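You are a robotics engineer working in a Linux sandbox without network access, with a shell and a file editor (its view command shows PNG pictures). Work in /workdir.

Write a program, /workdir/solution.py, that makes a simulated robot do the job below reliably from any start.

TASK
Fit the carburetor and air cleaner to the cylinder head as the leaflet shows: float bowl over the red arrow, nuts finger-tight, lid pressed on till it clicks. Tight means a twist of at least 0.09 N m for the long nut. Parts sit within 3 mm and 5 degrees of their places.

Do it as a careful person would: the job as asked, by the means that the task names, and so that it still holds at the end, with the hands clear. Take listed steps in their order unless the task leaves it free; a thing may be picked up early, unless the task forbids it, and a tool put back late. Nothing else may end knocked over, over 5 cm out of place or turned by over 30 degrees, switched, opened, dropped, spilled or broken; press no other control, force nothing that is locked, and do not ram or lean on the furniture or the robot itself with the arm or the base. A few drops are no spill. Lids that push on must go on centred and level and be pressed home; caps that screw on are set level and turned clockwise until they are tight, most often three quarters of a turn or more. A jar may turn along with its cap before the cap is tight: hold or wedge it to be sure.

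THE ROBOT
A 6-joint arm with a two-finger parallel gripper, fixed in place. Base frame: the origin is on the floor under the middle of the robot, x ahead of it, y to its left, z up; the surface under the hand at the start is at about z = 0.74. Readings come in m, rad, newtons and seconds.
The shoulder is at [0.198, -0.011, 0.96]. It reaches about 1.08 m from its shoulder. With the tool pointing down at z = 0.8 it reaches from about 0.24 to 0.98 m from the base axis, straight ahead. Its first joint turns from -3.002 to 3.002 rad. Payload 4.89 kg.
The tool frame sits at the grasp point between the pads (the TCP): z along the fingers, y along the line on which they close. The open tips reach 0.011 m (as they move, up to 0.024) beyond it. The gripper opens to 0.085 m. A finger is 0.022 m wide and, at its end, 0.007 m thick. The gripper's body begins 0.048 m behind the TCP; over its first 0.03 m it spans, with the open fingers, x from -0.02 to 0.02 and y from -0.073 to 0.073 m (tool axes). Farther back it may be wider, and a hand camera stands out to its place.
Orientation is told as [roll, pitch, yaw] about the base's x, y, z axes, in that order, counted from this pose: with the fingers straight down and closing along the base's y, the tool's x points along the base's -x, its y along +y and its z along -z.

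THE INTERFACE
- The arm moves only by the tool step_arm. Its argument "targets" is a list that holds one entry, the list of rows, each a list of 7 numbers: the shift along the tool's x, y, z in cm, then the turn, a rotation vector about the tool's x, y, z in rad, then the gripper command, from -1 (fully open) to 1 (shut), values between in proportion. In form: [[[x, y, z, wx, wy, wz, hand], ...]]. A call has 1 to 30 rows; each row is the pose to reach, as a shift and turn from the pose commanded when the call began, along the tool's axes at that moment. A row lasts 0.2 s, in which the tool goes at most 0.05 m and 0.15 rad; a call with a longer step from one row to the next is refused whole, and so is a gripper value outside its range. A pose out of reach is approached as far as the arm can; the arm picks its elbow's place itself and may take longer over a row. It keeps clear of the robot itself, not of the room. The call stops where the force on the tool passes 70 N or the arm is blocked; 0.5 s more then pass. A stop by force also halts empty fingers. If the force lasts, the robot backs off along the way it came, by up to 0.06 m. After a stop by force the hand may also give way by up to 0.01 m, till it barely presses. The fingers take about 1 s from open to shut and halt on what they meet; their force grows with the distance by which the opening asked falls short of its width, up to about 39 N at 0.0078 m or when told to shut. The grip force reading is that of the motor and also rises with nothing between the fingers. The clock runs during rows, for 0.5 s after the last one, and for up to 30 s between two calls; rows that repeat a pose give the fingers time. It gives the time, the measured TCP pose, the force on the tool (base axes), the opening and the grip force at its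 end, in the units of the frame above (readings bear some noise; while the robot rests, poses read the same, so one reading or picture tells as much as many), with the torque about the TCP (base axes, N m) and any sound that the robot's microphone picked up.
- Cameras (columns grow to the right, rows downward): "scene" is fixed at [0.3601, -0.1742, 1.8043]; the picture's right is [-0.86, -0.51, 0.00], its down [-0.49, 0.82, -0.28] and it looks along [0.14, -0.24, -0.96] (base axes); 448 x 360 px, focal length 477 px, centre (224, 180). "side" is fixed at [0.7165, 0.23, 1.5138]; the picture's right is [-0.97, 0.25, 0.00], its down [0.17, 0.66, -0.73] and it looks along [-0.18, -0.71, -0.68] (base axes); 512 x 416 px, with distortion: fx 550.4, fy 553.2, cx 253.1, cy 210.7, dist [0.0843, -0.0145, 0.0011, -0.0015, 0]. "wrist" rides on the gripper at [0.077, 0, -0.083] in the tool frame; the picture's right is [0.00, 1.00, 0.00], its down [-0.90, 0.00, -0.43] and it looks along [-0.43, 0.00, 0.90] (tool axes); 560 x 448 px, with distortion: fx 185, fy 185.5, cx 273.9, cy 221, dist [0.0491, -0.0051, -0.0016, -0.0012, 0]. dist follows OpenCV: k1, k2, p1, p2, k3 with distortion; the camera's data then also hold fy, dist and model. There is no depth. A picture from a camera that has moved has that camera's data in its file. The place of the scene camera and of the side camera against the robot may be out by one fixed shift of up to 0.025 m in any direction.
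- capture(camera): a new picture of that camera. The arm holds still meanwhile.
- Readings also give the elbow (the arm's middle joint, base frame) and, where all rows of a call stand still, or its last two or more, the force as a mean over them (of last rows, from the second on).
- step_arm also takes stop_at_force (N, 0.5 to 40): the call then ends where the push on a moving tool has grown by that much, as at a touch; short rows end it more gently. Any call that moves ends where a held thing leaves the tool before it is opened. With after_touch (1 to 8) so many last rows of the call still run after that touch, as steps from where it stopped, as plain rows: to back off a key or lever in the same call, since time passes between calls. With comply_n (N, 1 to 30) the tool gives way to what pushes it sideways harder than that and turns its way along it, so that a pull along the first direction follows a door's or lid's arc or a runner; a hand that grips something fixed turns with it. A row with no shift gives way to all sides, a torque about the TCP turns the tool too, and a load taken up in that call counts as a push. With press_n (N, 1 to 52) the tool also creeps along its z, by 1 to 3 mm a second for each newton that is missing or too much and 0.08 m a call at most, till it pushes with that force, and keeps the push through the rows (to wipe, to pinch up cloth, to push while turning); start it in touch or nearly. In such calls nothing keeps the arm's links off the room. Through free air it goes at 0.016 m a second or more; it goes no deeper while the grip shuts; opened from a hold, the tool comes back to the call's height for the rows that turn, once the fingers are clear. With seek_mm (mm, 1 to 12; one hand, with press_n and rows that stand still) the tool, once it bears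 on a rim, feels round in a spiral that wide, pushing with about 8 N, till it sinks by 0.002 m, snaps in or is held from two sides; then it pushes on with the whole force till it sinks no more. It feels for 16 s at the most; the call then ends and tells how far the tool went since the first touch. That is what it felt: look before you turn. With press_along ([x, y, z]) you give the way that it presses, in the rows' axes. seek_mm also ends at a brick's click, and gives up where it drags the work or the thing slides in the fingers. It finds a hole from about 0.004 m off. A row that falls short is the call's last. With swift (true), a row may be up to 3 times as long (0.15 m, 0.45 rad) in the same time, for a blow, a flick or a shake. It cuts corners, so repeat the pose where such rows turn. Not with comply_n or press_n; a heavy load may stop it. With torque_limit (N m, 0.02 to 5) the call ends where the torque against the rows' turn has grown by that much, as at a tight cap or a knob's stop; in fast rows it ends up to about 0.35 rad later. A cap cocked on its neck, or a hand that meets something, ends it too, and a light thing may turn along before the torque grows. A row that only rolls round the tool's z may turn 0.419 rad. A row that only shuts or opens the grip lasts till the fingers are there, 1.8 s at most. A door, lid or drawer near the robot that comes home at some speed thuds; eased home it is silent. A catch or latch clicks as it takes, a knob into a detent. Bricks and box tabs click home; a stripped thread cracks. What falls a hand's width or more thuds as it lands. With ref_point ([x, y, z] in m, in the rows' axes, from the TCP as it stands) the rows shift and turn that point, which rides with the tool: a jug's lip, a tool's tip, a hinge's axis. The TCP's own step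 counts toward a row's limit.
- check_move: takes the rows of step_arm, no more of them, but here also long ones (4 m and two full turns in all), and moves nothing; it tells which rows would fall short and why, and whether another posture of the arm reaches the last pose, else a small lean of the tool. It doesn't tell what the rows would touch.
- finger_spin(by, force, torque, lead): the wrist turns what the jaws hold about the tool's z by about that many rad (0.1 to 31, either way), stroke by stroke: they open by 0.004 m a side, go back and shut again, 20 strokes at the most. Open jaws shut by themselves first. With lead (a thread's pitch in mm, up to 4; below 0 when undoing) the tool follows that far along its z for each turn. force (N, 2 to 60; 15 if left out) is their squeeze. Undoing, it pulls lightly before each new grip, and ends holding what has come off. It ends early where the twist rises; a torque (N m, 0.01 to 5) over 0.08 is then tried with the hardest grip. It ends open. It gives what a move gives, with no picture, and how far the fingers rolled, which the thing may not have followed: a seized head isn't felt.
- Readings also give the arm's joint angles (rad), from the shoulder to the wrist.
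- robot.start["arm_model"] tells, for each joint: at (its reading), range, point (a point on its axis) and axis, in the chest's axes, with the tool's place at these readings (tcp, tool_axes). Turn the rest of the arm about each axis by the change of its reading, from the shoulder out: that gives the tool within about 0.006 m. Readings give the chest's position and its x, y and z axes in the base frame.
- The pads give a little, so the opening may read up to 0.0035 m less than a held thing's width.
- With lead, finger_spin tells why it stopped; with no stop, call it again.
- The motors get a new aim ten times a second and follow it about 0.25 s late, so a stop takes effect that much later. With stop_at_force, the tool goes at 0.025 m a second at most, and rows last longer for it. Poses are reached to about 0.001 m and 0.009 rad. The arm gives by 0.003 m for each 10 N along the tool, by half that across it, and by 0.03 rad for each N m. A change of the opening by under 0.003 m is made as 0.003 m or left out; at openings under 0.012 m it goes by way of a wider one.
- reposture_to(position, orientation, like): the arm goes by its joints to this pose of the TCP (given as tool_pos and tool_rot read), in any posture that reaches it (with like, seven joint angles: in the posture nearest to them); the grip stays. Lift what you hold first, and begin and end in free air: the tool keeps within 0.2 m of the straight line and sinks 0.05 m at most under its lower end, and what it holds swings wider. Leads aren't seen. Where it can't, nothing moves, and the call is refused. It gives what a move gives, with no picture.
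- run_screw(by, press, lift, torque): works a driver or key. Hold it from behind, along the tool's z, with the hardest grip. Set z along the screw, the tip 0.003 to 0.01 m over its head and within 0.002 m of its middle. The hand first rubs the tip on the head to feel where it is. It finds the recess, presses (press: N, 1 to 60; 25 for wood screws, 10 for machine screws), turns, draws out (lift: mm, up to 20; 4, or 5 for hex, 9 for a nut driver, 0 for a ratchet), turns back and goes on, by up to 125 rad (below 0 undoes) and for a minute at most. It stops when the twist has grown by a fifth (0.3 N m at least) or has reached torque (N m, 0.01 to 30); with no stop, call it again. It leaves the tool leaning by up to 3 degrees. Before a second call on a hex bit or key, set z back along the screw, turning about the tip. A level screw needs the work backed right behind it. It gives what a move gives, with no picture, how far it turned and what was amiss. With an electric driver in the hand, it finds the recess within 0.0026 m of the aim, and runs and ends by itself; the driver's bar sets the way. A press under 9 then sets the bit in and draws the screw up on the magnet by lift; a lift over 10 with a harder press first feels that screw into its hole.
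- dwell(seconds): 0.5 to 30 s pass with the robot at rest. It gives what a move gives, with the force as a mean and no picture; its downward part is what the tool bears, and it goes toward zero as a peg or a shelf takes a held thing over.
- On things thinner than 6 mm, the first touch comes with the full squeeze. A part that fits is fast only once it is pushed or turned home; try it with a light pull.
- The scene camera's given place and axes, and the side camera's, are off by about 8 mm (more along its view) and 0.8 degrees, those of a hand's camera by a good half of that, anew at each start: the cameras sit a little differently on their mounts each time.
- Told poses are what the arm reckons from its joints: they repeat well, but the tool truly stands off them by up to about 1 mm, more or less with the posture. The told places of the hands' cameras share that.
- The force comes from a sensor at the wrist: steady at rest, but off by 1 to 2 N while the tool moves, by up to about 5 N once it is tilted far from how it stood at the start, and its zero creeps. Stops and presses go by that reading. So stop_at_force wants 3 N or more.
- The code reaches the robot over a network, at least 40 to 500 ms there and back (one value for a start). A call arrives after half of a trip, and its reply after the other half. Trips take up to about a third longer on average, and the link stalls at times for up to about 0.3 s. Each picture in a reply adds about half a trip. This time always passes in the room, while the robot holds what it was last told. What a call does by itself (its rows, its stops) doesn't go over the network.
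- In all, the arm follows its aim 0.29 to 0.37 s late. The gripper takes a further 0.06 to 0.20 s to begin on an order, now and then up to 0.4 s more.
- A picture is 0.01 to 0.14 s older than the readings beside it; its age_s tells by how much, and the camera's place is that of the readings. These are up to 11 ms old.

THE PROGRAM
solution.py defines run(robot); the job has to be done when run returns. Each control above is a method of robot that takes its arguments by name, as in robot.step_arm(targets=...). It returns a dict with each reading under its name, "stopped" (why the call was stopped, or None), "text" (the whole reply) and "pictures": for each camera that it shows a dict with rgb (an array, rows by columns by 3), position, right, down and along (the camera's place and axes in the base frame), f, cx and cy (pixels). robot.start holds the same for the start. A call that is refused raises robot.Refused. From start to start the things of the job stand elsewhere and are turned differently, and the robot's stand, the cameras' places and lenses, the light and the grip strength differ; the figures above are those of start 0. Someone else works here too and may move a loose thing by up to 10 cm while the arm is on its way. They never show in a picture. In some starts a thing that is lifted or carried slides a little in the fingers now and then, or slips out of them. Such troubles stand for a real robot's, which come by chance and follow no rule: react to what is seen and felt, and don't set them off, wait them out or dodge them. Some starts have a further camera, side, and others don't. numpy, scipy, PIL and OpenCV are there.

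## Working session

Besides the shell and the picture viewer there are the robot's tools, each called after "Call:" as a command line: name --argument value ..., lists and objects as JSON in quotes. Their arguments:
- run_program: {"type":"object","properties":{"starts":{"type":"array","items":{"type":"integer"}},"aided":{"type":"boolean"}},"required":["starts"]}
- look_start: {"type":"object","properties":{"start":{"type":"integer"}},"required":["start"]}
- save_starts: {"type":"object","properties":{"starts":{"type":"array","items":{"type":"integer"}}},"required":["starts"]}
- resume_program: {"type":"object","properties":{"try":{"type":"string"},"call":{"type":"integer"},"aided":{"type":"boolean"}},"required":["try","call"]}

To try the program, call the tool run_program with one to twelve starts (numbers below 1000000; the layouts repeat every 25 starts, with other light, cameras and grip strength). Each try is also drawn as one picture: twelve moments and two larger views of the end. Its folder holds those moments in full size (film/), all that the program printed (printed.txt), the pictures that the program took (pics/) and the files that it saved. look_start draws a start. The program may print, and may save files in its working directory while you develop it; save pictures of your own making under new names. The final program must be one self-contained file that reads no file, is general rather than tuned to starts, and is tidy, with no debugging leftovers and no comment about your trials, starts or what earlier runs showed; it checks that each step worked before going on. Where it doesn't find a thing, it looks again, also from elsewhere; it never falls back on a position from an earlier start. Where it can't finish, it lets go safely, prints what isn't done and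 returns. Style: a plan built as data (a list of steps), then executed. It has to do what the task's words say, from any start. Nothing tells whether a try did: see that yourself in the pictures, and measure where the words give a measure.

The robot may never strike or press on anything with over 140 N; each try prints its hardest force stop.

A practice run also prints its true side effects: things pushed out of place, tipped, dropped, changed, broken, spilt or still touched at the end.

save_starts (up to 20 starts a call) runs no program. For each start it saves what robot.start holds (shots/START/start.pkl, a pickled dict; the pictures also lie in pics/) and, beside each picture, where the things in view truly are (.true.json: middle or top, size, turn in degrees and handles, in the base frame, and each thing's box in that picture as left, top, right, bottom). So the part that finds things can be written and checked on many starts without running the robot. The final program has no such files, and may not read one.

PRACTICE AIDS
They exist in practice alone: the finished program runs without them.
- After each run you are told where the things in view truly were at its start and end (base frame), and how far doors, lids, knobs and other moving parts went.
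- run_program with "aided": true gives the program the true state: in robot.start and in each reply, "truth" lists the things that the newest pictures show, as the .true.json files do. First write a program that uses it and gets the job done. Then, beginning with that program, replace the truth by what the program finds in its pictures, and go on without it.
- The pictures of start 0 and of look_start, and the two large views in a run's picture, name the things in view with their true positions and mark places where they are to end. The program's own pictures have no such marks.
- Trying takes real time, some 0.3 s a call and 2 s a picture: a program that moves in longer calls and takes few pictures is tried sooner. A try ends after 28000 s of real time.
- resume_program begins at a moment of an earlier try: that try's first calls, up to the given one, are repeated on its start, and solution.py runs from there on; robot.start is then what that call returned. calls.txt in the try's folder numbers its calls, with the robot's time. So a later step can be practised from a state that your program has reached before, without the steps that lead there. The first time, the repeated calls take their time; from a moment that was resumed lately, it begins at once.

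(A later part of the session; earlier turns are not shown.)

```bash
cd /workdir && cat src/a_head.py src/e_arm.py dev/dbg.py
```

```text
"""Fits the carburetor and air cleaner to the cylinder head, in the order of the leaflet.

The hand camera is calibrated on the grain of the bench.  Edge models of the parts are then
found in its pictures.  PLAN lists the steps; each one looks at its part just before taking it,
measures it in the fingers, fits it, and checks the result.

Lengths are in metres, except in the part models, which are drawn in millimetres.  The frame of
a part has its origin in the middle of its underside, x along the two studs and the red arrow
toward -y.
"""
from contextlib import suppress
from dataclasses import dataclass, replace
from functools import cache
from itertools import product

import cv2
import numpy as np
from scipy.optimize import least_squares
from scipy.spatial.transform import Rotation

MM = 0.001
BENCH_Z = 0.74
UP = np.array([0.0, 0.0, 1.0])
DOWN_AXES = np.diag([-1.0, 1.0, -1.0])      # the tool's axes at orientation [0, 0, 0]
CAMERA_IN_TOOL = np.array([0.0768, 0.0, -0.083])


class Trouble(Exception):
    """A move or a check did not work."""


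class NoWay(Trouble):
    """A move was not begun, for want of room."""


class Lost(Trouble):
    """Trying again in the same way is not likely to help."""


# ---------------------------------------------------------------- geometry

def turn(vector):
    return Rotation.from_rotvec(vector).as_matrix()


def turn_z(angle):
    return turn(UP * angle)


def turn_of(matrix):
    return Rotation.from_matrix(matrix).as_rotvec()


def heading(angle):
    return np.array([np.cos(angle), np.sin(angle), 0.0])


def bearing(vector):
    return float(np.arctan2(vector[1], vector[0]))


def wrap(angle, period=2 * np.pi):
    return (angle + period / 2) % period - period / 2


def unit(vectors):
    return vectors / np.maximum(np.linalg.norm(vectors, axis=-1, keepdims=True), 1e-12)


def at_height(point, z):
    return np.array([point[0], point[1], z])


def tool_axes(yaw, lean=0.0):
    """Fingers down, then leaned so that they point along the heading `yaw`, away from the camera."""
    return turn_z(yaw) @ turn([0.0, -lean, 0.0]) @ DOWN_AXES


@dataclass
class Pose:
    p: np.ndarray
    R: np.ndarray

    @staticmethod
    def flat(point, yaw):
        return Pose(np.array(point, float), turn_z(yaw))

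    def __call__(self, points):
        return np.asarray(points) @ self.R.T + self.p

    def __matmul__(self, other):
        return Pose(self(other.p), self.R @ other.R)

    def inverse(self):
        return Pose(-self.R.T @ self.p, self.R.T)

    def shifted(self, by):
        return Pose(self.p + by, self.R)

    def gap_to(self, other):
        """The distance and the angle between two poses."""
        return np.linalg.norm(other.p - self.p), np.linalg.norm(turn_of(self.R.T @ other.R))

    def near(self, other, distance, angle):
        return bool(np.all(np.array(self.gap_to(other)) < (distance, angle)))

    @property
    def yaw(self):
        return bearing(self.R[:, 0])

    @property
    def tilt(self):
        return float(np.arccos(np.clip(self.R[2, 2], -1, 1)))


ORIGIN = Pose.flat((0, 0, 0), 0)
HALF_TURN = Pose.flat((0, 0, 0), np.pi)


def lean_of(tool):
    return float(np.arccos(np.clip(-tool.R[2, 2], -1, 1)))


def tip_reach(opening):
    """How far the fingertips stand out beyond the TCP."""
    return float(np.interp(opening, [0.015, 0.03, 0.045, 0.06, 0.072, 0.085],
                           [0.0243, 0.0237, 0.0221, 0.0191, 0.0159, 0.0113]))


# ---------------------------------------------------------------- the arm

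SHOULDER = np.array([0.06, 0.0, 0.96])
UPPER_ARM, FOREARM = 0.425, 0.392
FULL_OPENING = 0.085


def posture(tool):
    """The arm at a tool pose: its first joint's angle, its last joint's, and the corners of its wrist from the hand up."""
    wrist = tool.p - 0.242 * tool.R[:, 2]
    swing = bearing(wrist - SHOULDER) - np.arcsin(0.134 / max(np.hypot(*(wrist - SHOULDER)[:2]), 0.135))
    beside = heading(swing + np.pi / 2)
    ahead = unit(np.cross(tool.R[:, 2], beside))
    roll = np.arctan2(np.cross(-ahead, tool.R[:, 0]) @ tool.R[:, 2], -ahead @ tool.R[:, 0])
    return swing, roll, (wrist, wrist - 0.1 * ahead, wrist - 0.1 * ahead - 0.127 * beside)


def arm_balls(tool):
    """Balls (x, y, z, radius) that fill the wrist and the forearm."""
    swing, _, (wrist, corner, forearm_end) = posture(tool)
    span = np.linalg.norm(forearm_end - SHOULDER)
    bend = np.arccos(np.clip((FOREARM ** 2 + span ** 2 - UPPER_ARM ** 2) / (2 * FOREARM * span), -1, 1))
    elbow = forearm_end + turn(heading(swing + np.pi / 2) * bend) @ unit(SHOULDER - forearm_end) * FOREARM
    joints = np.column_stack([[wrist, (wrist + corner) / 2, corner, (corner + forearm_end) / 2, forearm_end],
                              [0.058, 0.048, 0.058, 0.048, 0.058]])
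    return np.vstack([joints, np.linspace([*forearm_end, 0.043], [*elbow, 0.072], 17)])


def reachable(tool, span=0.815):
    swing, roll, (wrist, _, forearm_end) = posture(tool)
    return (np.hypot(*(wrist - SHOULDER)[:2]) > 0.21 and 0.24 < np.linalg.norm(forearm_end - SHOULDER) < span
            and abs(swing) < 1.82 and abs(roll) < 2.98)


def strain(tool):
    """A cost for postures near the limits of the arm."""
    _, roll, (_, _, forearm_end) = posture(tool)
    span = np.linalg.norm(forearm_end - SHOULDER)
    return 0.02 * abs(roll) + float(np.interp(span, [0.24, 0.42, 0.78, 0.808, 0.815], [0.36, 0, 0, 0.06, 0.5]))


def lean_and_twist(tool):
    """Splits the tool's orientation into a turn about the vertical and a lean that follows it."""
    lean = unit(np.cross(-UP, tool.R[:, 2])) * lean_of(tool)
    return lean, bearing((turn(-lean) @ tool.R @ DOWN_AXES)[:, 0])


def way(start, goal, pace):
    """Poses along the straight line, turning the way round that the last joint allows."""
    (lean_a, twist_a), (lean_b, twist_b) = lean_and_twist(start), lean_and_twist(goal)
    (swing_a, roll_a, _), (swing_b, roll_b, _) = posture(start), posture(goal)
    twist = (swing_b - swing_a) - (roll_b - roll_a)
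    twist += wrap(twist_b - twist_a - twist)
    angle = abs(twist) + np.linalg.norm(lean_b - lean_a)
    count = int(max(np.linalg.norm(goal.p - start.p) / pace, angle / 0.14) + 0.999) or 1
    return [Pose(start.p + share * (goal.p - start.p),
                 turn(lean_a + share * (lean_b - lean_a)) @ turn_z(twist_a + share * twist) @ DOWN_AXES)
            for share in np.arange(1, count + 1) / count]


def nearest_between(start, goal, point):
    """The pose on the straight way that is nearest to the point."""
    step = start.inverse() @ goal
    share = np.clip(start.inverse()(point) @ step.p / max(step.p @ step.p, 1e-12), 0, 1)
    return start @ Pose(share * step.p, turn(share * turn_of(step.R)))


class Hand:
    """The robot's controls, in terms of poses in the base frame as the hand camera's data tell it."""

    def __init__(self, robot):
        self.robot = robot
        self.fix = np.zeros(6)
        self.asked = FULL_OPENING
        self.carrying = False
        self.offsets = [np.zeros(3)]        # from the tool's readings to the camera's data
        self.note(robot.start)
        self.mount = Pose(CAMERA_IN_TOOL, self.pose.R.T @ told_place(robot.start["pictures"]["wrist"]).R)

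    def note(self, reply):
        self.reply = reply
        axes = Rotation.from_euler("xyz", reply["tool_rot"]).as_matrix() @ DOWN_AXES
        self.aim = self.pose = Pose(reply["tool_pos"] + np.median(self.offsets[-9:], 0), axes)
        self.force = np.array(reply["contact_force"])
        self.opening = reply["grip_width"]
        self.gripping = reply["finger_force"] > 1.5

    def order(self, control, **arguments):
        try:
            self.note(getattr(self.robot, control)(**arguments))
        except self.robot.Refused as refusal:
            raise Trouble(f"the robot refused a move ({refusal})")

    def follow(self, poses, **options):
        """Runs rows on a straight way.  They count from the pose last commanded, which is followed up as `aim`."""
        start = self.aim
        steps = [start.inverse() @ pose for pose in poses]
        rows = [[*map(float, 100 * step.p), *map(float, turn_of(step.R)), float(1 - 2 * self.asked / FULL_OPENING)]
                for step in steps]
        self.order("step_arm", targets=[rows], **options)
        aim = nearest_between(start, poses[-1], self.pose.p) if self.reply["stopped"] else poses[-1]
        if aim.near(self.pose, 0.003, 0.03):
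            error = aim.inverse() @ self.pose
            far = not start.near(aim, 0.02, 0.05)       # in short moves the wrist stays where it is, within its play
            self.aim = aim @ Pose(error.p / 4, turn(far * turn_of(error.R) / 3))

    def move(self, goal, pace=0.045, touch=None):
        """Goes straight to the goal, by `pace` in each row.  Tells whether a touch stopped it."""
        options = {"stop_at_force": touch} if touch else {}
        for _ in range(len(way(self.aim, goal, pace)) // 20 + 3):
            poses = way(self.aim, goal, pace)[:20]
            self.follow(poses + poses[-1:] * (3 if pace > 0.003 else 0), **options)
            why = self.reply["stopped"] or ""
            if "left the tool" in why:
                if self.carrying:
                    raise Trouble("it slipped in the fingers")
            elif why and touch:
                return True
            elif why:
                raise Trouble("the arm met something")
            elif self.pose.near(goal, 0.003, 0.03):
                return False
        raise Trouble("the arm fell short of a pose")

    def creep(self, goal, touch=4):
        """Nears the goal in short steps, so that a touch stays light.  Tells whether there was one."""
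        back, force = self.aim.p - goal.p, self.force
        return any(self.move(goal.shifted(unit(back) * left), 0.0011, touch) or (self.force - force) @ unit(back) > 2.2
                   for left in [*np.arange(np.linalg.norm(back) - 0.002, 0.001, -0.002), 0.0])

    def rise(self, by):
        self.move(self.aim.shifted(UP * by), 0.012)

    def grip(self, opening):
        self.asked = float(np.clip(opening, 0, FULL_OPENING))
        self.follow([self.aim] * 7)

    def look(self):
        picture = self.robot.capture(camera="wrist")["pictures"]["wrist"]
        self.pose = told_place(picture) @ self.mount.inverse()
        self.offsets.append(self.pose.p - self.reply["tool_pos"])
        return View(picture, self.fix, self.pose, self.opening)




# ---- dev logging
import pickle,time as _t
np.set_printoptions(precision=3,suppress=True,linewidth=200,legacy='1.25')
_L=open('dbg.txt','w'); _S={'n':0,'job':None,'pics':[],'truth':[],'holds':{}}
def dbg(*a): print(f"[{_S['job'].hand.reply['time_s']:.0f}s p{_S['n']}]",*a,file=_L,flush=True)
def mm(p): return '('+' '.join(f'{x*1000:.1f}' for x in p)+')'
def pp(p): return 'None' if p is None else mm(p.p)+' rv('+' '.join(f'{x:.3f}' for x in turn_of(p.R))+')'
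def _wrap(cls,name,after):
    f=getattr(cls,name) if cls else globals()[name]
    def g(*a,**k):
        try: r=f(*a,**k)
        except Trouble as e:
            if not getattr(e,'told',0): dbg('!! TROUBLE',name,e); e.told=1
            raise
        after(r,*a,**k); return r
    setattr(cls,name,g) if cls else globals().__setitem__(name,g)
class _Rob:
    def __init__(s,r): s.r=r
    def __getattr__(s,k): return getattr(s.r,k)
    def capture(s,**k):
        r=s.r.capture(**k); _S['truth']=r.get('truth') or []; return r
def _init(r,j,robot): _S['job']=j; j.hand.robot=_Rob(robot)
_wrap(Job,'__init__',_init)
def _true(name,near):
    c=[t for t in _S['truth'] if t['name']==name]
    return min(c,key=lambda t:np.linalg.norm(np.array(t['centre'])-near)) if c else None
def _tr(name,near):
    t=_true(name,near); return '' if not t else f"TRUE ({' '.join(f'{x*1000:.0f}' for x in t['centre'])}) y{t['yaw']:.0f} t{t['tilt']}"
def _look(v,h):
    _S['n']+=1; j=_S['job']
    _S['pics'].append((h.pose.p,h.pose.R,h.opening,_S['truth']))
    pickle.dump(dict(pics=_S['pics'],fix=h.fix,z=j.z,bench=j.bench,head=j.head and (j.head.p,j.head.R),holds=_S['holds']),open('dbg.pkl','wb'))
_wrap(Hand,'look',_look)
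def _note(r,h,reply):
    if _S['job'] and (reply.get('stopped') or 'heard' in reply['text'] or 'rolled' in reply['text']):
        hd=_S['job'].hold; j=_S['job']
        at=mm((j.head.inverse()@h.pose@hd.pose@(NUT_LYING if hd.step.model is NUT else Pose.flat((0,0,0),0))).p) if hd else mm(h.pose.p)
        dbg('    reply:',(reply.get('stopped') or '').replace('the force on the tool changed by as much','touch')[:44],reply.get('heard',''),reply.get('fingers rolled',''),at,reply['contact_force'],h.opening)
_wrap(Hand,'note',_note)
_wrap(Hand,'grip',lambda r,h,o:dbg('   grip',round(o,4),'->',h.opening,h.reply['finger_force'],h.reply['contact_force']))
def _keep(name):
    def f(r,*a,**k): _S[name]=r
    _wrap(None,name,f)
_keep('sighting'); _keep('best_fit')
_fit=fit
def fit(*a,**k):
    r=_fit(*a,**k); _S.setdefault('fits',[]).append(r[1]); return r
_wrap(Job,'still_there',lambda r,j,s,*a:dbg('   there' if r else '   NOT THERE',pp(_S['sighting'].pose),f"{_S['sighting'].like:.2f}",'' if r else _tr(s.model.name,j.places[s].p)))
_wrap(Job,'survey',lambda r,j:dbg('SURVEY',j.hand.fix*1000,f'{j.z:.4f}',pp(j.head),f"{_S['sighting'].like:.2f}",len(j.fixed),'missing',[s.model.name for s in PLAN if s not in j.places]))
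_wrap(Job,'grasp_for',lambda r,j,s:dbg('  choose',(r.fits,round(r.cost,2),round(r.width,4),'lean',round(lean_of(j.places[s]@r.tool),2)),*([] if j.places[s].tilt<.08 else ['RESCUE',mm(r.tool.p),'slope',round((j.places[s]@r.tool).R[2,1],2)])))
_wrap(Job,'free_place',lambda r,j,s,h:dbg('  free place',pp(r)))
_mh=Job.measure_hold
def _measure(j):
    _S['fits']=[]
    try: return _mh(j)
    finally:
        h=j.hold; t=_true(h.step.model.name,j.hand.pose.p); d=h.pads.shifted(-UP*(tip_reach(h.grasp.width)-.004))
        _S['holds'][_S['n']]=(h.step.model.name,h.pose.p,h.pose.R)
        dbg('   hold',mm(d.p[[0,2]]),f"{turn_of(d.R)[1]:.3f} share {_S['fits'][0]:.2f} {max(_S['fits']):.2f} n={len(h.outline.point)}",
            '' if not t else f"TRUE {mm((j.hand.pose@h.pose).inverse()(np.array(t['centre'])))} tilt {t['tilt']}")
Job.measure_hold=_measure
def _rel(j,s): return pp(j.head.inverse()@j.places[s]@(NUT_LYING if s.model is NUT else Pose.flat((0,0,0),0)))
_wrap(Job,'seated',lambda r,j,s,*a:dbg('  SEATED' if r else '  NOT SEATED',s.model.name,_rel(j,s),f"{_S['best_fit'][1]:.2f}",_tr(s.model.name,j.places[s].p)))
_lg=Job.let_go
def _let(j):
    s=j.hold.step; _lg(j); dbg('  let go',_rel(j,s),'base',j.base and mm((j.head.inverse()@j.base).p))
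Job.let_go=_let
for _n in ('take','set_on','set_down','find','travel','tighten','press','carry_out','finish','look_round','look_at'): _wrap(Job,_n,lambda *a,**k:None)
_cr=Hand.creep
def _creep(h,goal,*a,**k):
    _S['forces']=[h.force[2]]; r=_cr(h,goal,*a,**k); f=_S.pop('forces'); j=_S['job']; hd=j.hold
    at=mm((j.head.inverse()@h.pose@hd.pose@(NUT_LYING if hd.step.model is NUT else ORIGIN)).p) if hd else mm(h.pose.p-goal.p)
    dbg('    creep','TOUCH' if r else 'free',at,' '.join(f'{x-f[0]:.1f}' for x in f[1:])); return r
Hand.creep=_creep
_wrap(Hand,'move',lambda r,h,*a,**k:_S.get('forces',[]).append(h.force[2]))
_mv=Hand.move
def _move(h,goal,*a,**k):
    try: return _mv(h,goal,*a,**k)
    except Trouble as e:
        if 'short' in str(e):
            dbg('   short: at',pp(h.pose),'goal',pp(goal),'gap',h.pose.gap_to(goal),'q',h.reply['joint angles'],'post',posture(goal)[:2],np.linalg.norm(posture(goal)[2][2]-SHOULDER))
            st=h.pose.inverse()@goal
            dbg('   ',h.robot.check_move(targets=[[[*map(float,100*st.p),*map(float,turn_of(st.R)),-1.0]]])['text'][:400])
        raise
Hand.move=_move
_sp=Job.sight
_sg=sighting
def sighting(*a):
    s=_sg(*a); _S.setdefault('all',[]).append(s); return s
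def eul(p): return '['+' '.join(f'{x:.0f}' for x in np.degrees(Rotation.from_matrix(p.R).as_euler('xyz')))+']'
def _sight(j,step,v,*a,**k):
    _S['all']=[]; t=_t.process_time(); r=_sp(j,step,v,*a,**k); m=step.model
    o=max((e for e in _S['all'] if not any(e.pose.near(r.pose@q,.2,.5) for q in [ORIGIN,HALF_TURN][:1+m.symmetric])),key=lambda e:e.weight,default=None)
    if j.area is not None or r.like<0.4: dbg('spot',m.name,len(v),'FALLEN'*(step in j.fallen),mm(r.pose.p),eul(r.pose),f'{r.like:.2f} w{r.weight:.1f}',f'/{o.weight:.1f}' if o else '',f'{_t.process_time()-t:.0f}s',_tr(m.name,r.pose.p))
    return r
Job.sight=_sight
_rc=Job.recover
def _recover(j,s,t):
    dbg('  recover',s.model.name,'held' if j.hold else '',mm(j.hand.pose.p)); _rc(j,s,t)
Job.recover=_recover
_run=run
def run(robot):
    import traceback
    try: _run(robot)
    except Exception as e: dbg('CRASH',traceback.format_exc()); print('CRASH',repr(e))
```

```bash
cd /workdir && cat src/c_model.py
```

```text
# ---------------------------------------------------------------- edge models

class Edges:
    """Points on the edges of a thing, each with its direction and the normal of its wall.

    half: the point lies in the middle of a thin plate, whose faces are this far off.
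    girth: the point lies on the axis of a rod, whose outline is this far to the side.
    solids: the pieces that can hide the points.
    """

    def __init__(self, rows, solids=()):
        self.rows, self.solids = rows, solids
        self.point, self.along, self.normal, self.half = (rows[:, i:i + 3] for i in (0, 3, 6, 9))
        self.girth = rows[:, 12:]

    @staticmethod
    def of(point, along, normal=0.0, thickness=0.0, girth=0.0):
        rows = np.zeros((len(point), 13))
        rows[:, :3], rows[:, 3:6], rows[:, 6:9] = point * MM, along, normal
        rows[:, 11], rows[:, 12] = thickness * MM / 2, girth * MM
        return Edges(rows)

    def __add__(self, other):
        return Edges(np.vstack([self.rows, other.rows]), self.solids + other.solids)

    def at(self, pose):
        turned = [vectors @ pose.R.T for vectors in (self.along, self.normal, self.half)]
        return Edges(np.hstack([pose(self.point), *turned, self.girth]), self.solids)

    def narrowed(self, share):
        return Edges(self.rows * np.r_[1, share, np.ones(11)])

    def above(self, z):
        return Edges(self.rows[self.point[:, 2] > z * MM], self.solids)

    def hidden(self, points, toward, depth=0.0004):
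        return sum((solid.hides(points, toward, depth) for solid in self.solids), np.zeros(len(points))) > 0

    def seen_from(self, eye):
        """Points, directions and outward normals of the edges that show from `eye`."""
        toward = unit(eye - self.point)
        beside = unit(np.cross(self.along, toward)) * np.sign(self.girth)
        points = self.point + beside * np.abs(self.girth)
        to_face = self.half * np.sign(np.sum(self.half * toward, 1, keepdims=True))
        shows = ~self.hidden(points + to_face, toward)
        points = points - to_face * np.sign(np.sum(self.normal * toward, 1, keepdims=True))
        return points[shows], self.along[shows], (self.normal + beside)[shows]


def ring(discs, count):
    """Points round some discs (x, y, radius), and the bearings of their normals; the first one comes twice."""
    angles = np.linspace(0, 2 * np.pi, count + 1)
    rays, discs = np.column_stack([np.cos(angles), np.sin(angles)]), np.array(discs, float)
    outermost = discs[np.argmax(rays @ discs[:, :2].T + discs[:, 2], 1)]
    points = outermost[:, :2] + rays * outermost[:, 2:]
    return np.vstack([points[:-1], points[:1]]), angles


def outline(discs, z, thickness=0.0, hole=False):
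    """The level outline round some discs, or of a hole of that shape."""
    points, angles = ring(discs, 360)
    run = np.r_[0, np.cumsum(np.linalg.norm(np.diff(points, axis=0), axis=1))]
    marks = np.linspace(0, run[-1], 4 * round(run[-1] / np.clip(run[-1] / 110, 1, 4) / 4), endpoint=False)
    x, y, angle = (np.interp(marks, run, values) for values in (*points.T, angles))
    normal = np.column_stack([np.cos(angle), np.sin(angle), 0 * x]) * (-1 if hole else 1)
    return Edges.of(np.column_stack([x, y, 0 * x + z]), np.cross(UP, normal), normal, thickness)


def rod(x, y, radius, low, high):
    axis = np.linspace([x, y, low], [x, y, high], round((high - low) / 1.6) + 1)
    return Edges.of(axis, UP, girth=radius) + Edges.of(axis, UP, girth=-radius)


def corners(length, width, radius, y=0.0):
    return [(i * (length / 2 - radius), y + j * (width / 2 - radius), radius) for i in (-1, 1) for j in (-1, 1)]


@dataclass
class Patch:
    """Points on a surface of one colour."""
    colour: str
    points: np.ndarray
    normals: np.ndarray


def patch(colour, z, *places):
    return Patch(colour, MM * np.array([(x, y, z) for x, y in places]), np.tile(UP, (len(places), 1)))


class Solid:
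    """A convex piece of a part: the outline round some discs, drawn up from `low` to `high` in `frame`.

    holes: discs that go right through.  rims: the heights at which its outline shows as an edge.
    """

    def __init__(self, colour, discs, low, high, holes=(), rims=None, frame=ORIGIN):
        points = ring(discs, 24)[0]
        walls = unit(np.diff(points, axis=0)) @ [[0, -1, 0], [1, 0, 0]]
        corner = np.array([(x, y, z) for z in (low, high) for x, y in points[:-1]])
        self.corners = frame(MM * corner)
        self.normals = np.vstack([walls, UP, -UP]) @ frame.R.T
        self.limits = (self.corners @ self.normals.T).max(0)

        thin = high - low <= 4
        levels = [((low + high) / 2, high - low)] if thin else [(z, 0) for z in ((low, high) if rims is None else rims)]
        edges = [outline(shape, z, thickness, shape is not discs)
                 for z, thickness in levels for shape in [discs] + [[hole] for hole in holes]]
        edges += [rod(*disc, low + 1.5, high - 1.5) for disc in discs if high - low > 9]
        self.edges = sum(edges, Edges(np.zeros((0, 13)), (self,))).at(frame)

        grid = np.array(list(product(*np.linspace(points.min(0), points.max(0), 11).T)))
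        inside = np.all(grid @ walls[:, :2].T < np.sum(points[:-1] * walls[:, :2], 1) - 1.5, 1)
        for x, y, radius in holes:
            inside &= np.hypot(*(grid - (x, y)).T) > radius + 1.5
        side = outline(discs, 0)
        spots = [(x, y, z, *normal) for x, y in grid[inside] for z, normal in ((low, -UP), (high, UP))]
        spots += [(x, y, z, *normal) for (x, y, _), normal in zip(side.point[::2] / MM, side.normal[::2])
                  for z in np.linspace(low, high, 5)[1:-1] if high - low > 9]
        self.patch = Patch(colour, frame(MM * np.array(spots)[:, :3]), np.array(spots)[:, 3:] @ frame.R.T)

    def distance(self, points):
        return (points @ self.normals.T - self.limits).max(-1)

    def hides(self, points, toward, depth):
        """Whether the rays from the points pass through the piece by more than `depth`."""
        rate = toward @ self.normals.T
        reach = (self.limits - depth - points @ self.normals.T) / np.where(rate == 0, 1e-12, rate)
        return np.maximum(np.where(rate < 0, reach, 0).max(-1), 0) < np.where(rate >= 0, reach, np.inf).min(-1)


@dataclass
class Block:
    """A box that the hand must keep out of."""
    pose: Pose
    half: np.ndarray

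    def at(self, pose):
        return Block(pose @ self.pose, self.half)

    def distance(self, points):
        beyond = np.abs((points - self.pose.p) @ self.pose.R) - self.half
        return np.linalg.norm(np.maximum(beyond, 0), axis=-1) + np.minimum(beyond.max(-1), 0)

    def points(self):
        return self.pose(self.half * np.array(list(product((-1, 0, 1), repeat=3))))


def block(length, width, height, x=0.0, y=0.0, z=0.0, lean=0.0):
    foot = Pose(MM * np.array([x, y, z]), turn([-lean, 0, 0]))
    return Block(foot @ Pose.flat(UP * height * MM / 2, 0), MM * np.array([length, width, height]) / 2)


@dataclass
class Pinch:
    """A way to hold a part that lies right side up: the line on which the fingers close, and where they touch."""
    across: float               # degrees from the part's x
    width: float
    touch: tuple
    floor: float                # the fingers reach down to this height
    cost: float = 0.0           # how much less sure it is than the best one
    fits: bool = True           # else it only serves to bring the part to a better place


@dataclass(eq=False)
class Model:
    name: str
    edges: Edges
    bulk: list                  # blocks that hold it
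    pinches: list = ()
    handles: list = ()          # (axis, width, middle): where it can be gripped however it lies
    tumbles: list = ()          # (roll, pitch) in degrees: how else it may lie after a fall
    alikes: list = ()           # other poses in which it looks nearly the same
    patches: list = ()
    symmetric: bool = True      # the same after half a turn
    rest: float = 0.0           # height of its underside over the bench at the start
    squeeze: float = 0.004      # how far under its width the fingers are told to go
    soft: bool = False          # it squashes between them
    like: float = 0.25          # from close by, a likeness above this counts as found

    def __post_init__(self):
        self.patches = self.patches or [solid.patch for solid in self.edges.solids]
        self.points = np.vstack([piece.points() for piece in self.bulk])
        self.corners = np.vstack([solid.corners for solid in self.edges.solids] or [self.points])
        self.centre = self.bulk[0].pose.p

    def resting(self, axes):
        """Its pose, so turned, on a level surface and over its origin."""
        return Pose(-at_height(axes @ self.centre, (self.corners @ axes[2]).min()), axes)

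    def lies(self, props=()):
        """How it may lie after a fall: on one of its sides, or propped up at these angles."""
        sides = [turn(np.radians([0, pitch, 0])) @ turn(np.radians([roll, 0, 0])) for roll, pitch in ((0, 0), *self.tumbles)]
        ways = [heading(angle) for angle in np.arange(4 if self.symmetric else 8) * np.pi / 4]
        propped = [turn(way * angle) @ side for side in sides if abs(side[2, 2]) > 0.999 for angle in props for way in ways]
        return [self.resting(axes) for axes in sides + propped]


def made_of(*solids):
    return sum((solid.edges for solid in solids[1:]), solids[0].edges)


# Colours as (brightness, red over green, blue over green), in logs against the bench's own colour:
# the middle of the range and its half width.
COLOURS = {
    "blue": ((0.2, -0.56, 0.5), (0.9, 0.3, 0.3)),
    "red": ((0.05, 0.58, -0.02), (0.8, 0.3, 0.2)),
    "brass": ((0.3, -0.04, -0.38), (1.0, 0.15, 0.22)),
    "brown": ((-0.2, 0.22, -0.1), (0.9, 0.22, 0.24)),
    "metal": ((0.4, -0.17, 0.12), (0.9, 0.11, 0.14)),
    "mirror": ((0.5, -0.12, 0.08), (1.1, 0.18, 0.2)),
    "grey": ((0.05, -0.18, 0.17), (0.65, 0.1, 0.1)),
    "black": ((-0.7, -0.15, 0.15), (0.8, 0.1, 0.11)),
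    "orange": ((0.1, 0.47, -0.54), (0.7, 0.25, 0.3)),
    "yellow": ((0.3, -0.05, -0.65), (0.7, 0.14, 0.3)),
    "beige": ((0.4, -0.08, -0.08), (0.6, 0.1, 0.13)),
    "paper": ((0.8, -0.13, 0.05), (0.5, 0.1, 0.15)),
}

X, Y, Z = np.eye(3)
STUD_X = 21.5
STUD_TIP_Z = 152.0
SHOULDER_Z = 134.0              # below this the studs are thicker
PORT_Z = 64.0
HOLES = [(0, 0, 10), (STUD_X, 0, 3.6), (-STUD_X, 0, 3.6)]
BOWL = Pose(MM * 26 * UP, turn([np.pi / 2, 0, 0]))
INLET = Pose(MM * np.array([0, -20, 34]), turn([0, np.pi / 2, 0]))
NUT_LYING = Pose(MM * np.array([9, 0, 7.0]), turn([0, -np.radians(93), 0]) @ turn_z(np.pi / 2))
NUT_ON_HEAD = Pose(MM * 18 * UP, turn([np.pi, 0, 0]))


def diamond(margin=0.0):
    return [(0, 0, 16.9 + margin), (STUD_X, 0, 7.9 + margin), (-STUD_X, 0, 7.9 + margin)]


def side_pinches(width, z, floor):
    return [Pinch(90, width, (x, 0, z), floor, 0.01 * abs(x)) for x in (0, -20, 20, -38, 38)]


def side_handles(width, z):
    return [(Y, width, (x, 0, z)) for x in (0, -38, 38)]


def flat_part(name, colour, thickness, margin):
    length, width = 58.8 + 2 * margin, 33.8 + 2 * margin
    return Model(
        name, made_of(Solid(colour, diamond(margin), 0, thickness, HOLES)), [block(length, width, thickness)],
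        [Pinch(0, length, (0, 0, thickness / 2), thickness - 7), Pinch(90, width, (0, 0, thickness - 0.2), 0.3, 1.0)],
        [(X, length, (0, 0, thickness)), (Y, width, (0, 0, thickness))], rest=0.014, like=0.42)


def hollow_part(name, colour, length, width, radius, height, wall, floor):
    """A box with rounded corners that is open underneath."""
    inner_rim = outline(corners(length - 2 * wall, width - 2 * wall, radius - wall), 0, hole=True)
    return Model(
        name, made_of(Solid(colour, corners(length, width, radius), 0, height)) + inner_rim,
        [block(length, width, height)], side_pinches(width, (floor + height) / 2 + 2, floor),
        side_handles(width, height / 2) + [(Z, height, (0, y * (width / 2 - 2), height / 2)) for y in (-1, 1)],
        [(90, 0), (180, 0), (0, 90)])


PORT_GASKET = flat_part("port gasket", "blue", 1.5, 1.3)
CARB_GASKET = flat_part("carburetor gasket", "red", 1.5, 1.3)
SPACER = flat_part("spacer plate", "brass", 4.0, 0.0)
INSULATOR = Model(
    "insulator block",
    made_of(Solid("brown", diamond(), 0, 14, HOLES), Solid("brown", corners(60, 28, 5.5, y=27), 0, 3)),
    [block(58.8, 33.8, 14), block(60, 28, 3, y=27)],
    [Pinch(0, 58.8, (0, 0, 11), 3.5)] + [Pinch(across, 33.8, (0, 0, 11), 4.5, 0.3) for across in (66, 90, 114)],
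    [(X, 58.8, (0, 0, 7)), (X, 60, (0, 30, 1.5))] + [(Z, 14, (x, 0, 7)) for x in (-18, 18)],
    [(90, 0), (-80, 0), (160, 0), (180, 0), (-160, 0), (0, 90), (0, -90)],
    [HALF_TURN, Pose(MM * 14 * UP, turn(Y * np.pi))], symmetric=False)
CARBURETOR = Model(
    "carburetor",
    made_of(Solid("metal", diamond(), 47, 52, HOLES), Solid("metal", diamond(), 0, 5, HOLES),
            Solid("metal", [(0, 0, 14), (STUD_X, 0, 7.4), (-STUD_X, 0, 7.4)], 5, 47, rims=()),
            Solid("brass", [(0, 0, 21.2)], 22.5, 39, frame=BOWL),
            Solid("brass", [(0, 0, 15)], 39, 45, rims=(45,), frame=BOWL),
            Solid("brass", [(0, 0, 2.4)], 20, 34.5, rims=(34.5,), frame=INLET),
            Solid("metal", [(0, -10, 4)], -26, -14, rims=(), frame=BOWL)),
    [block(58.8, 44, 52, y=5), block(46, 32, 48, y=-33)],
    [Pinch(0, 58.8, (0, 0, 48), 36), Pinch(0, 42.4, (0, -35, 26), 17, fits=False)],
    [(X, 58.8, (0, 0, z)) for z in (10, 26, 42)] + [(Z, 52, (x, 0, 26)) for x in (-20, 20)]
    + [(heading(angle)[[0, 2, 1]], 42.4, (0, -31, 26)) for angle in np.arange(6) * np.pi / 6],
    [(roll, pitch) for roll, pitch in product(range(-88, 89, 22), range(-60, 61, 30)) if roll or pitch] + [(0, 90)],
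    [BOWL @ Pose.flat((0, 0, 0), angle) @ BOWL.inverse() for angle in np.arange(1, 24) * np.pi / 12],
    symmetric=False, squeeze=0.008)
BASE = Model(
    "air cleaner base",
    made_of(Solid("grey", corners(124, 60, 14), 0, 4, HOLES))
    + outline(corners(116.5, 52.3, 11.2), 12) + outline(corners(111.5, 47.3, 8.8), 12, hole=True),
    [block(124, 60, 4)] + [piece for i in (-1, 1) for piece in (block(116, 3, 12, y=25 * i), block(3, 52, 12, x=57 * i))],
    side_pinches(60, 3.5, 0.8), side_handles(60, 2) + side_handles(52.3, 10), [(180, 0), (80, 0)])
FILTER = hollow_part("pleated filter", "orange", 109.5, 45.4, 9.5, 28, 7, 12)
FOAM = Model(
    "foam pad", made_of(Solid("yellow", corners(108, 44, 9.5), 0, 9)), [block(108, 44, 9)],
    side_pinches(44, 7.3, 1.6), side_handles(44, 6), [(90, 0)], squeeze=0.011, soft=True)
LID = hollow_part("air cleaner lid", "black", 124.3, 60, 14.5, 43, 2.5, 20)
NUT = Model(        # drawn standing on its flange, then laid on its side with the flange toward +x
    "long nut",
    made_of(Solid("mirror", [(*6.85 * heading(angle)[:2], 0.1) for angle in np.arange(6) * np.pi / 3], 1.5, 18,
                  [(0, 0, 3)], (18,), NUT_LYING),
            Solid("mirror", [(0, 0, 7.5)], 0, 1.5, [(0, 0, 3)], frame=NUT_LYING)),
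    [block(18, 14, 14)],
    [Pinch(90, 13.8, (-4, 0, 6.5), 1.3), Pinch(0, 18.2, (0, 0, 6.5), 1.3, fits=False)]
    + [Pinch(across, 15, (0, 0, 6.5), 1.3, 0.3, fits=False) for across in (75, 105)],
    [(Y, 14, (0, 0, 7)), (X, 18.2, (0, 0, 7))], [(0, 93), (0, -87)],
    [Pose.flat((x * MM, y * MM, 0), yaw) for x, y, yaw in product((0, -3, 3), (0, -3, 3, -6, 6), (0, np.pi))][1:],
    symmetric=False, squeeze=0.008, like=0.42)
HEAD = Model(
    "cylinder head",
    sum([outline([(x, y, 4)], 18.5) for x in (-67.2, 67.2) for y in (-64.8, 57)]
        + [rod(x, 0, 2.8, PORT_Z + 6, STUD_TIP_Z - 3) + outline([(x, 0, 2.6)], STUD_TIP_Z) for x in (-STUD_X, STUD_X)]
        + [outline([(0, -73.3, 0.1), (-18.7, -46.3, 0.1), (18.7, -46.3, 0.1)], 18), outline(HOLES[:1], PORT_Z, hole=True)],
        outline(corners(155.5, 143.4, 0.5, y=-4.4), 18)),
    [block(156, 144, 18, y=-4), block(68, 82, PORT_Z, y=6), block(24, 52, 58, x=-44, y=7), block(44, 18, 56, x=54, y=12)]
    + [block(6, 6, STUD_TIP_Z, x=x) for x in (-STUD_X, STUD_X)],
    patches=[patch("red", 18, (0, -60), (-6, -53), (6, -53)),
             patch("beige", 18, (-40, -62), (40, -62), (-55, -45), (55, -45), (-55, 60), (55, 60))], symmetric=False)
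LEAFLET = Model(
    "leaflet", Edges.of(np.linspace([-210, 0, 0], [210, 0, 0], 105), X, -Y),
    [block(424, 20, 300, y=8, lean=0.47), block(424, 70, 265, y=160), block(424, 600, 10, y=300)],
    patches=[patch("paper", 2 * y, *[(x, y) for x in (-195, -120, 0, 30, 195)]) for y in (5, 20)], symmetric=False)
STAND = block(36, 66, 12.8, z=-14)
```

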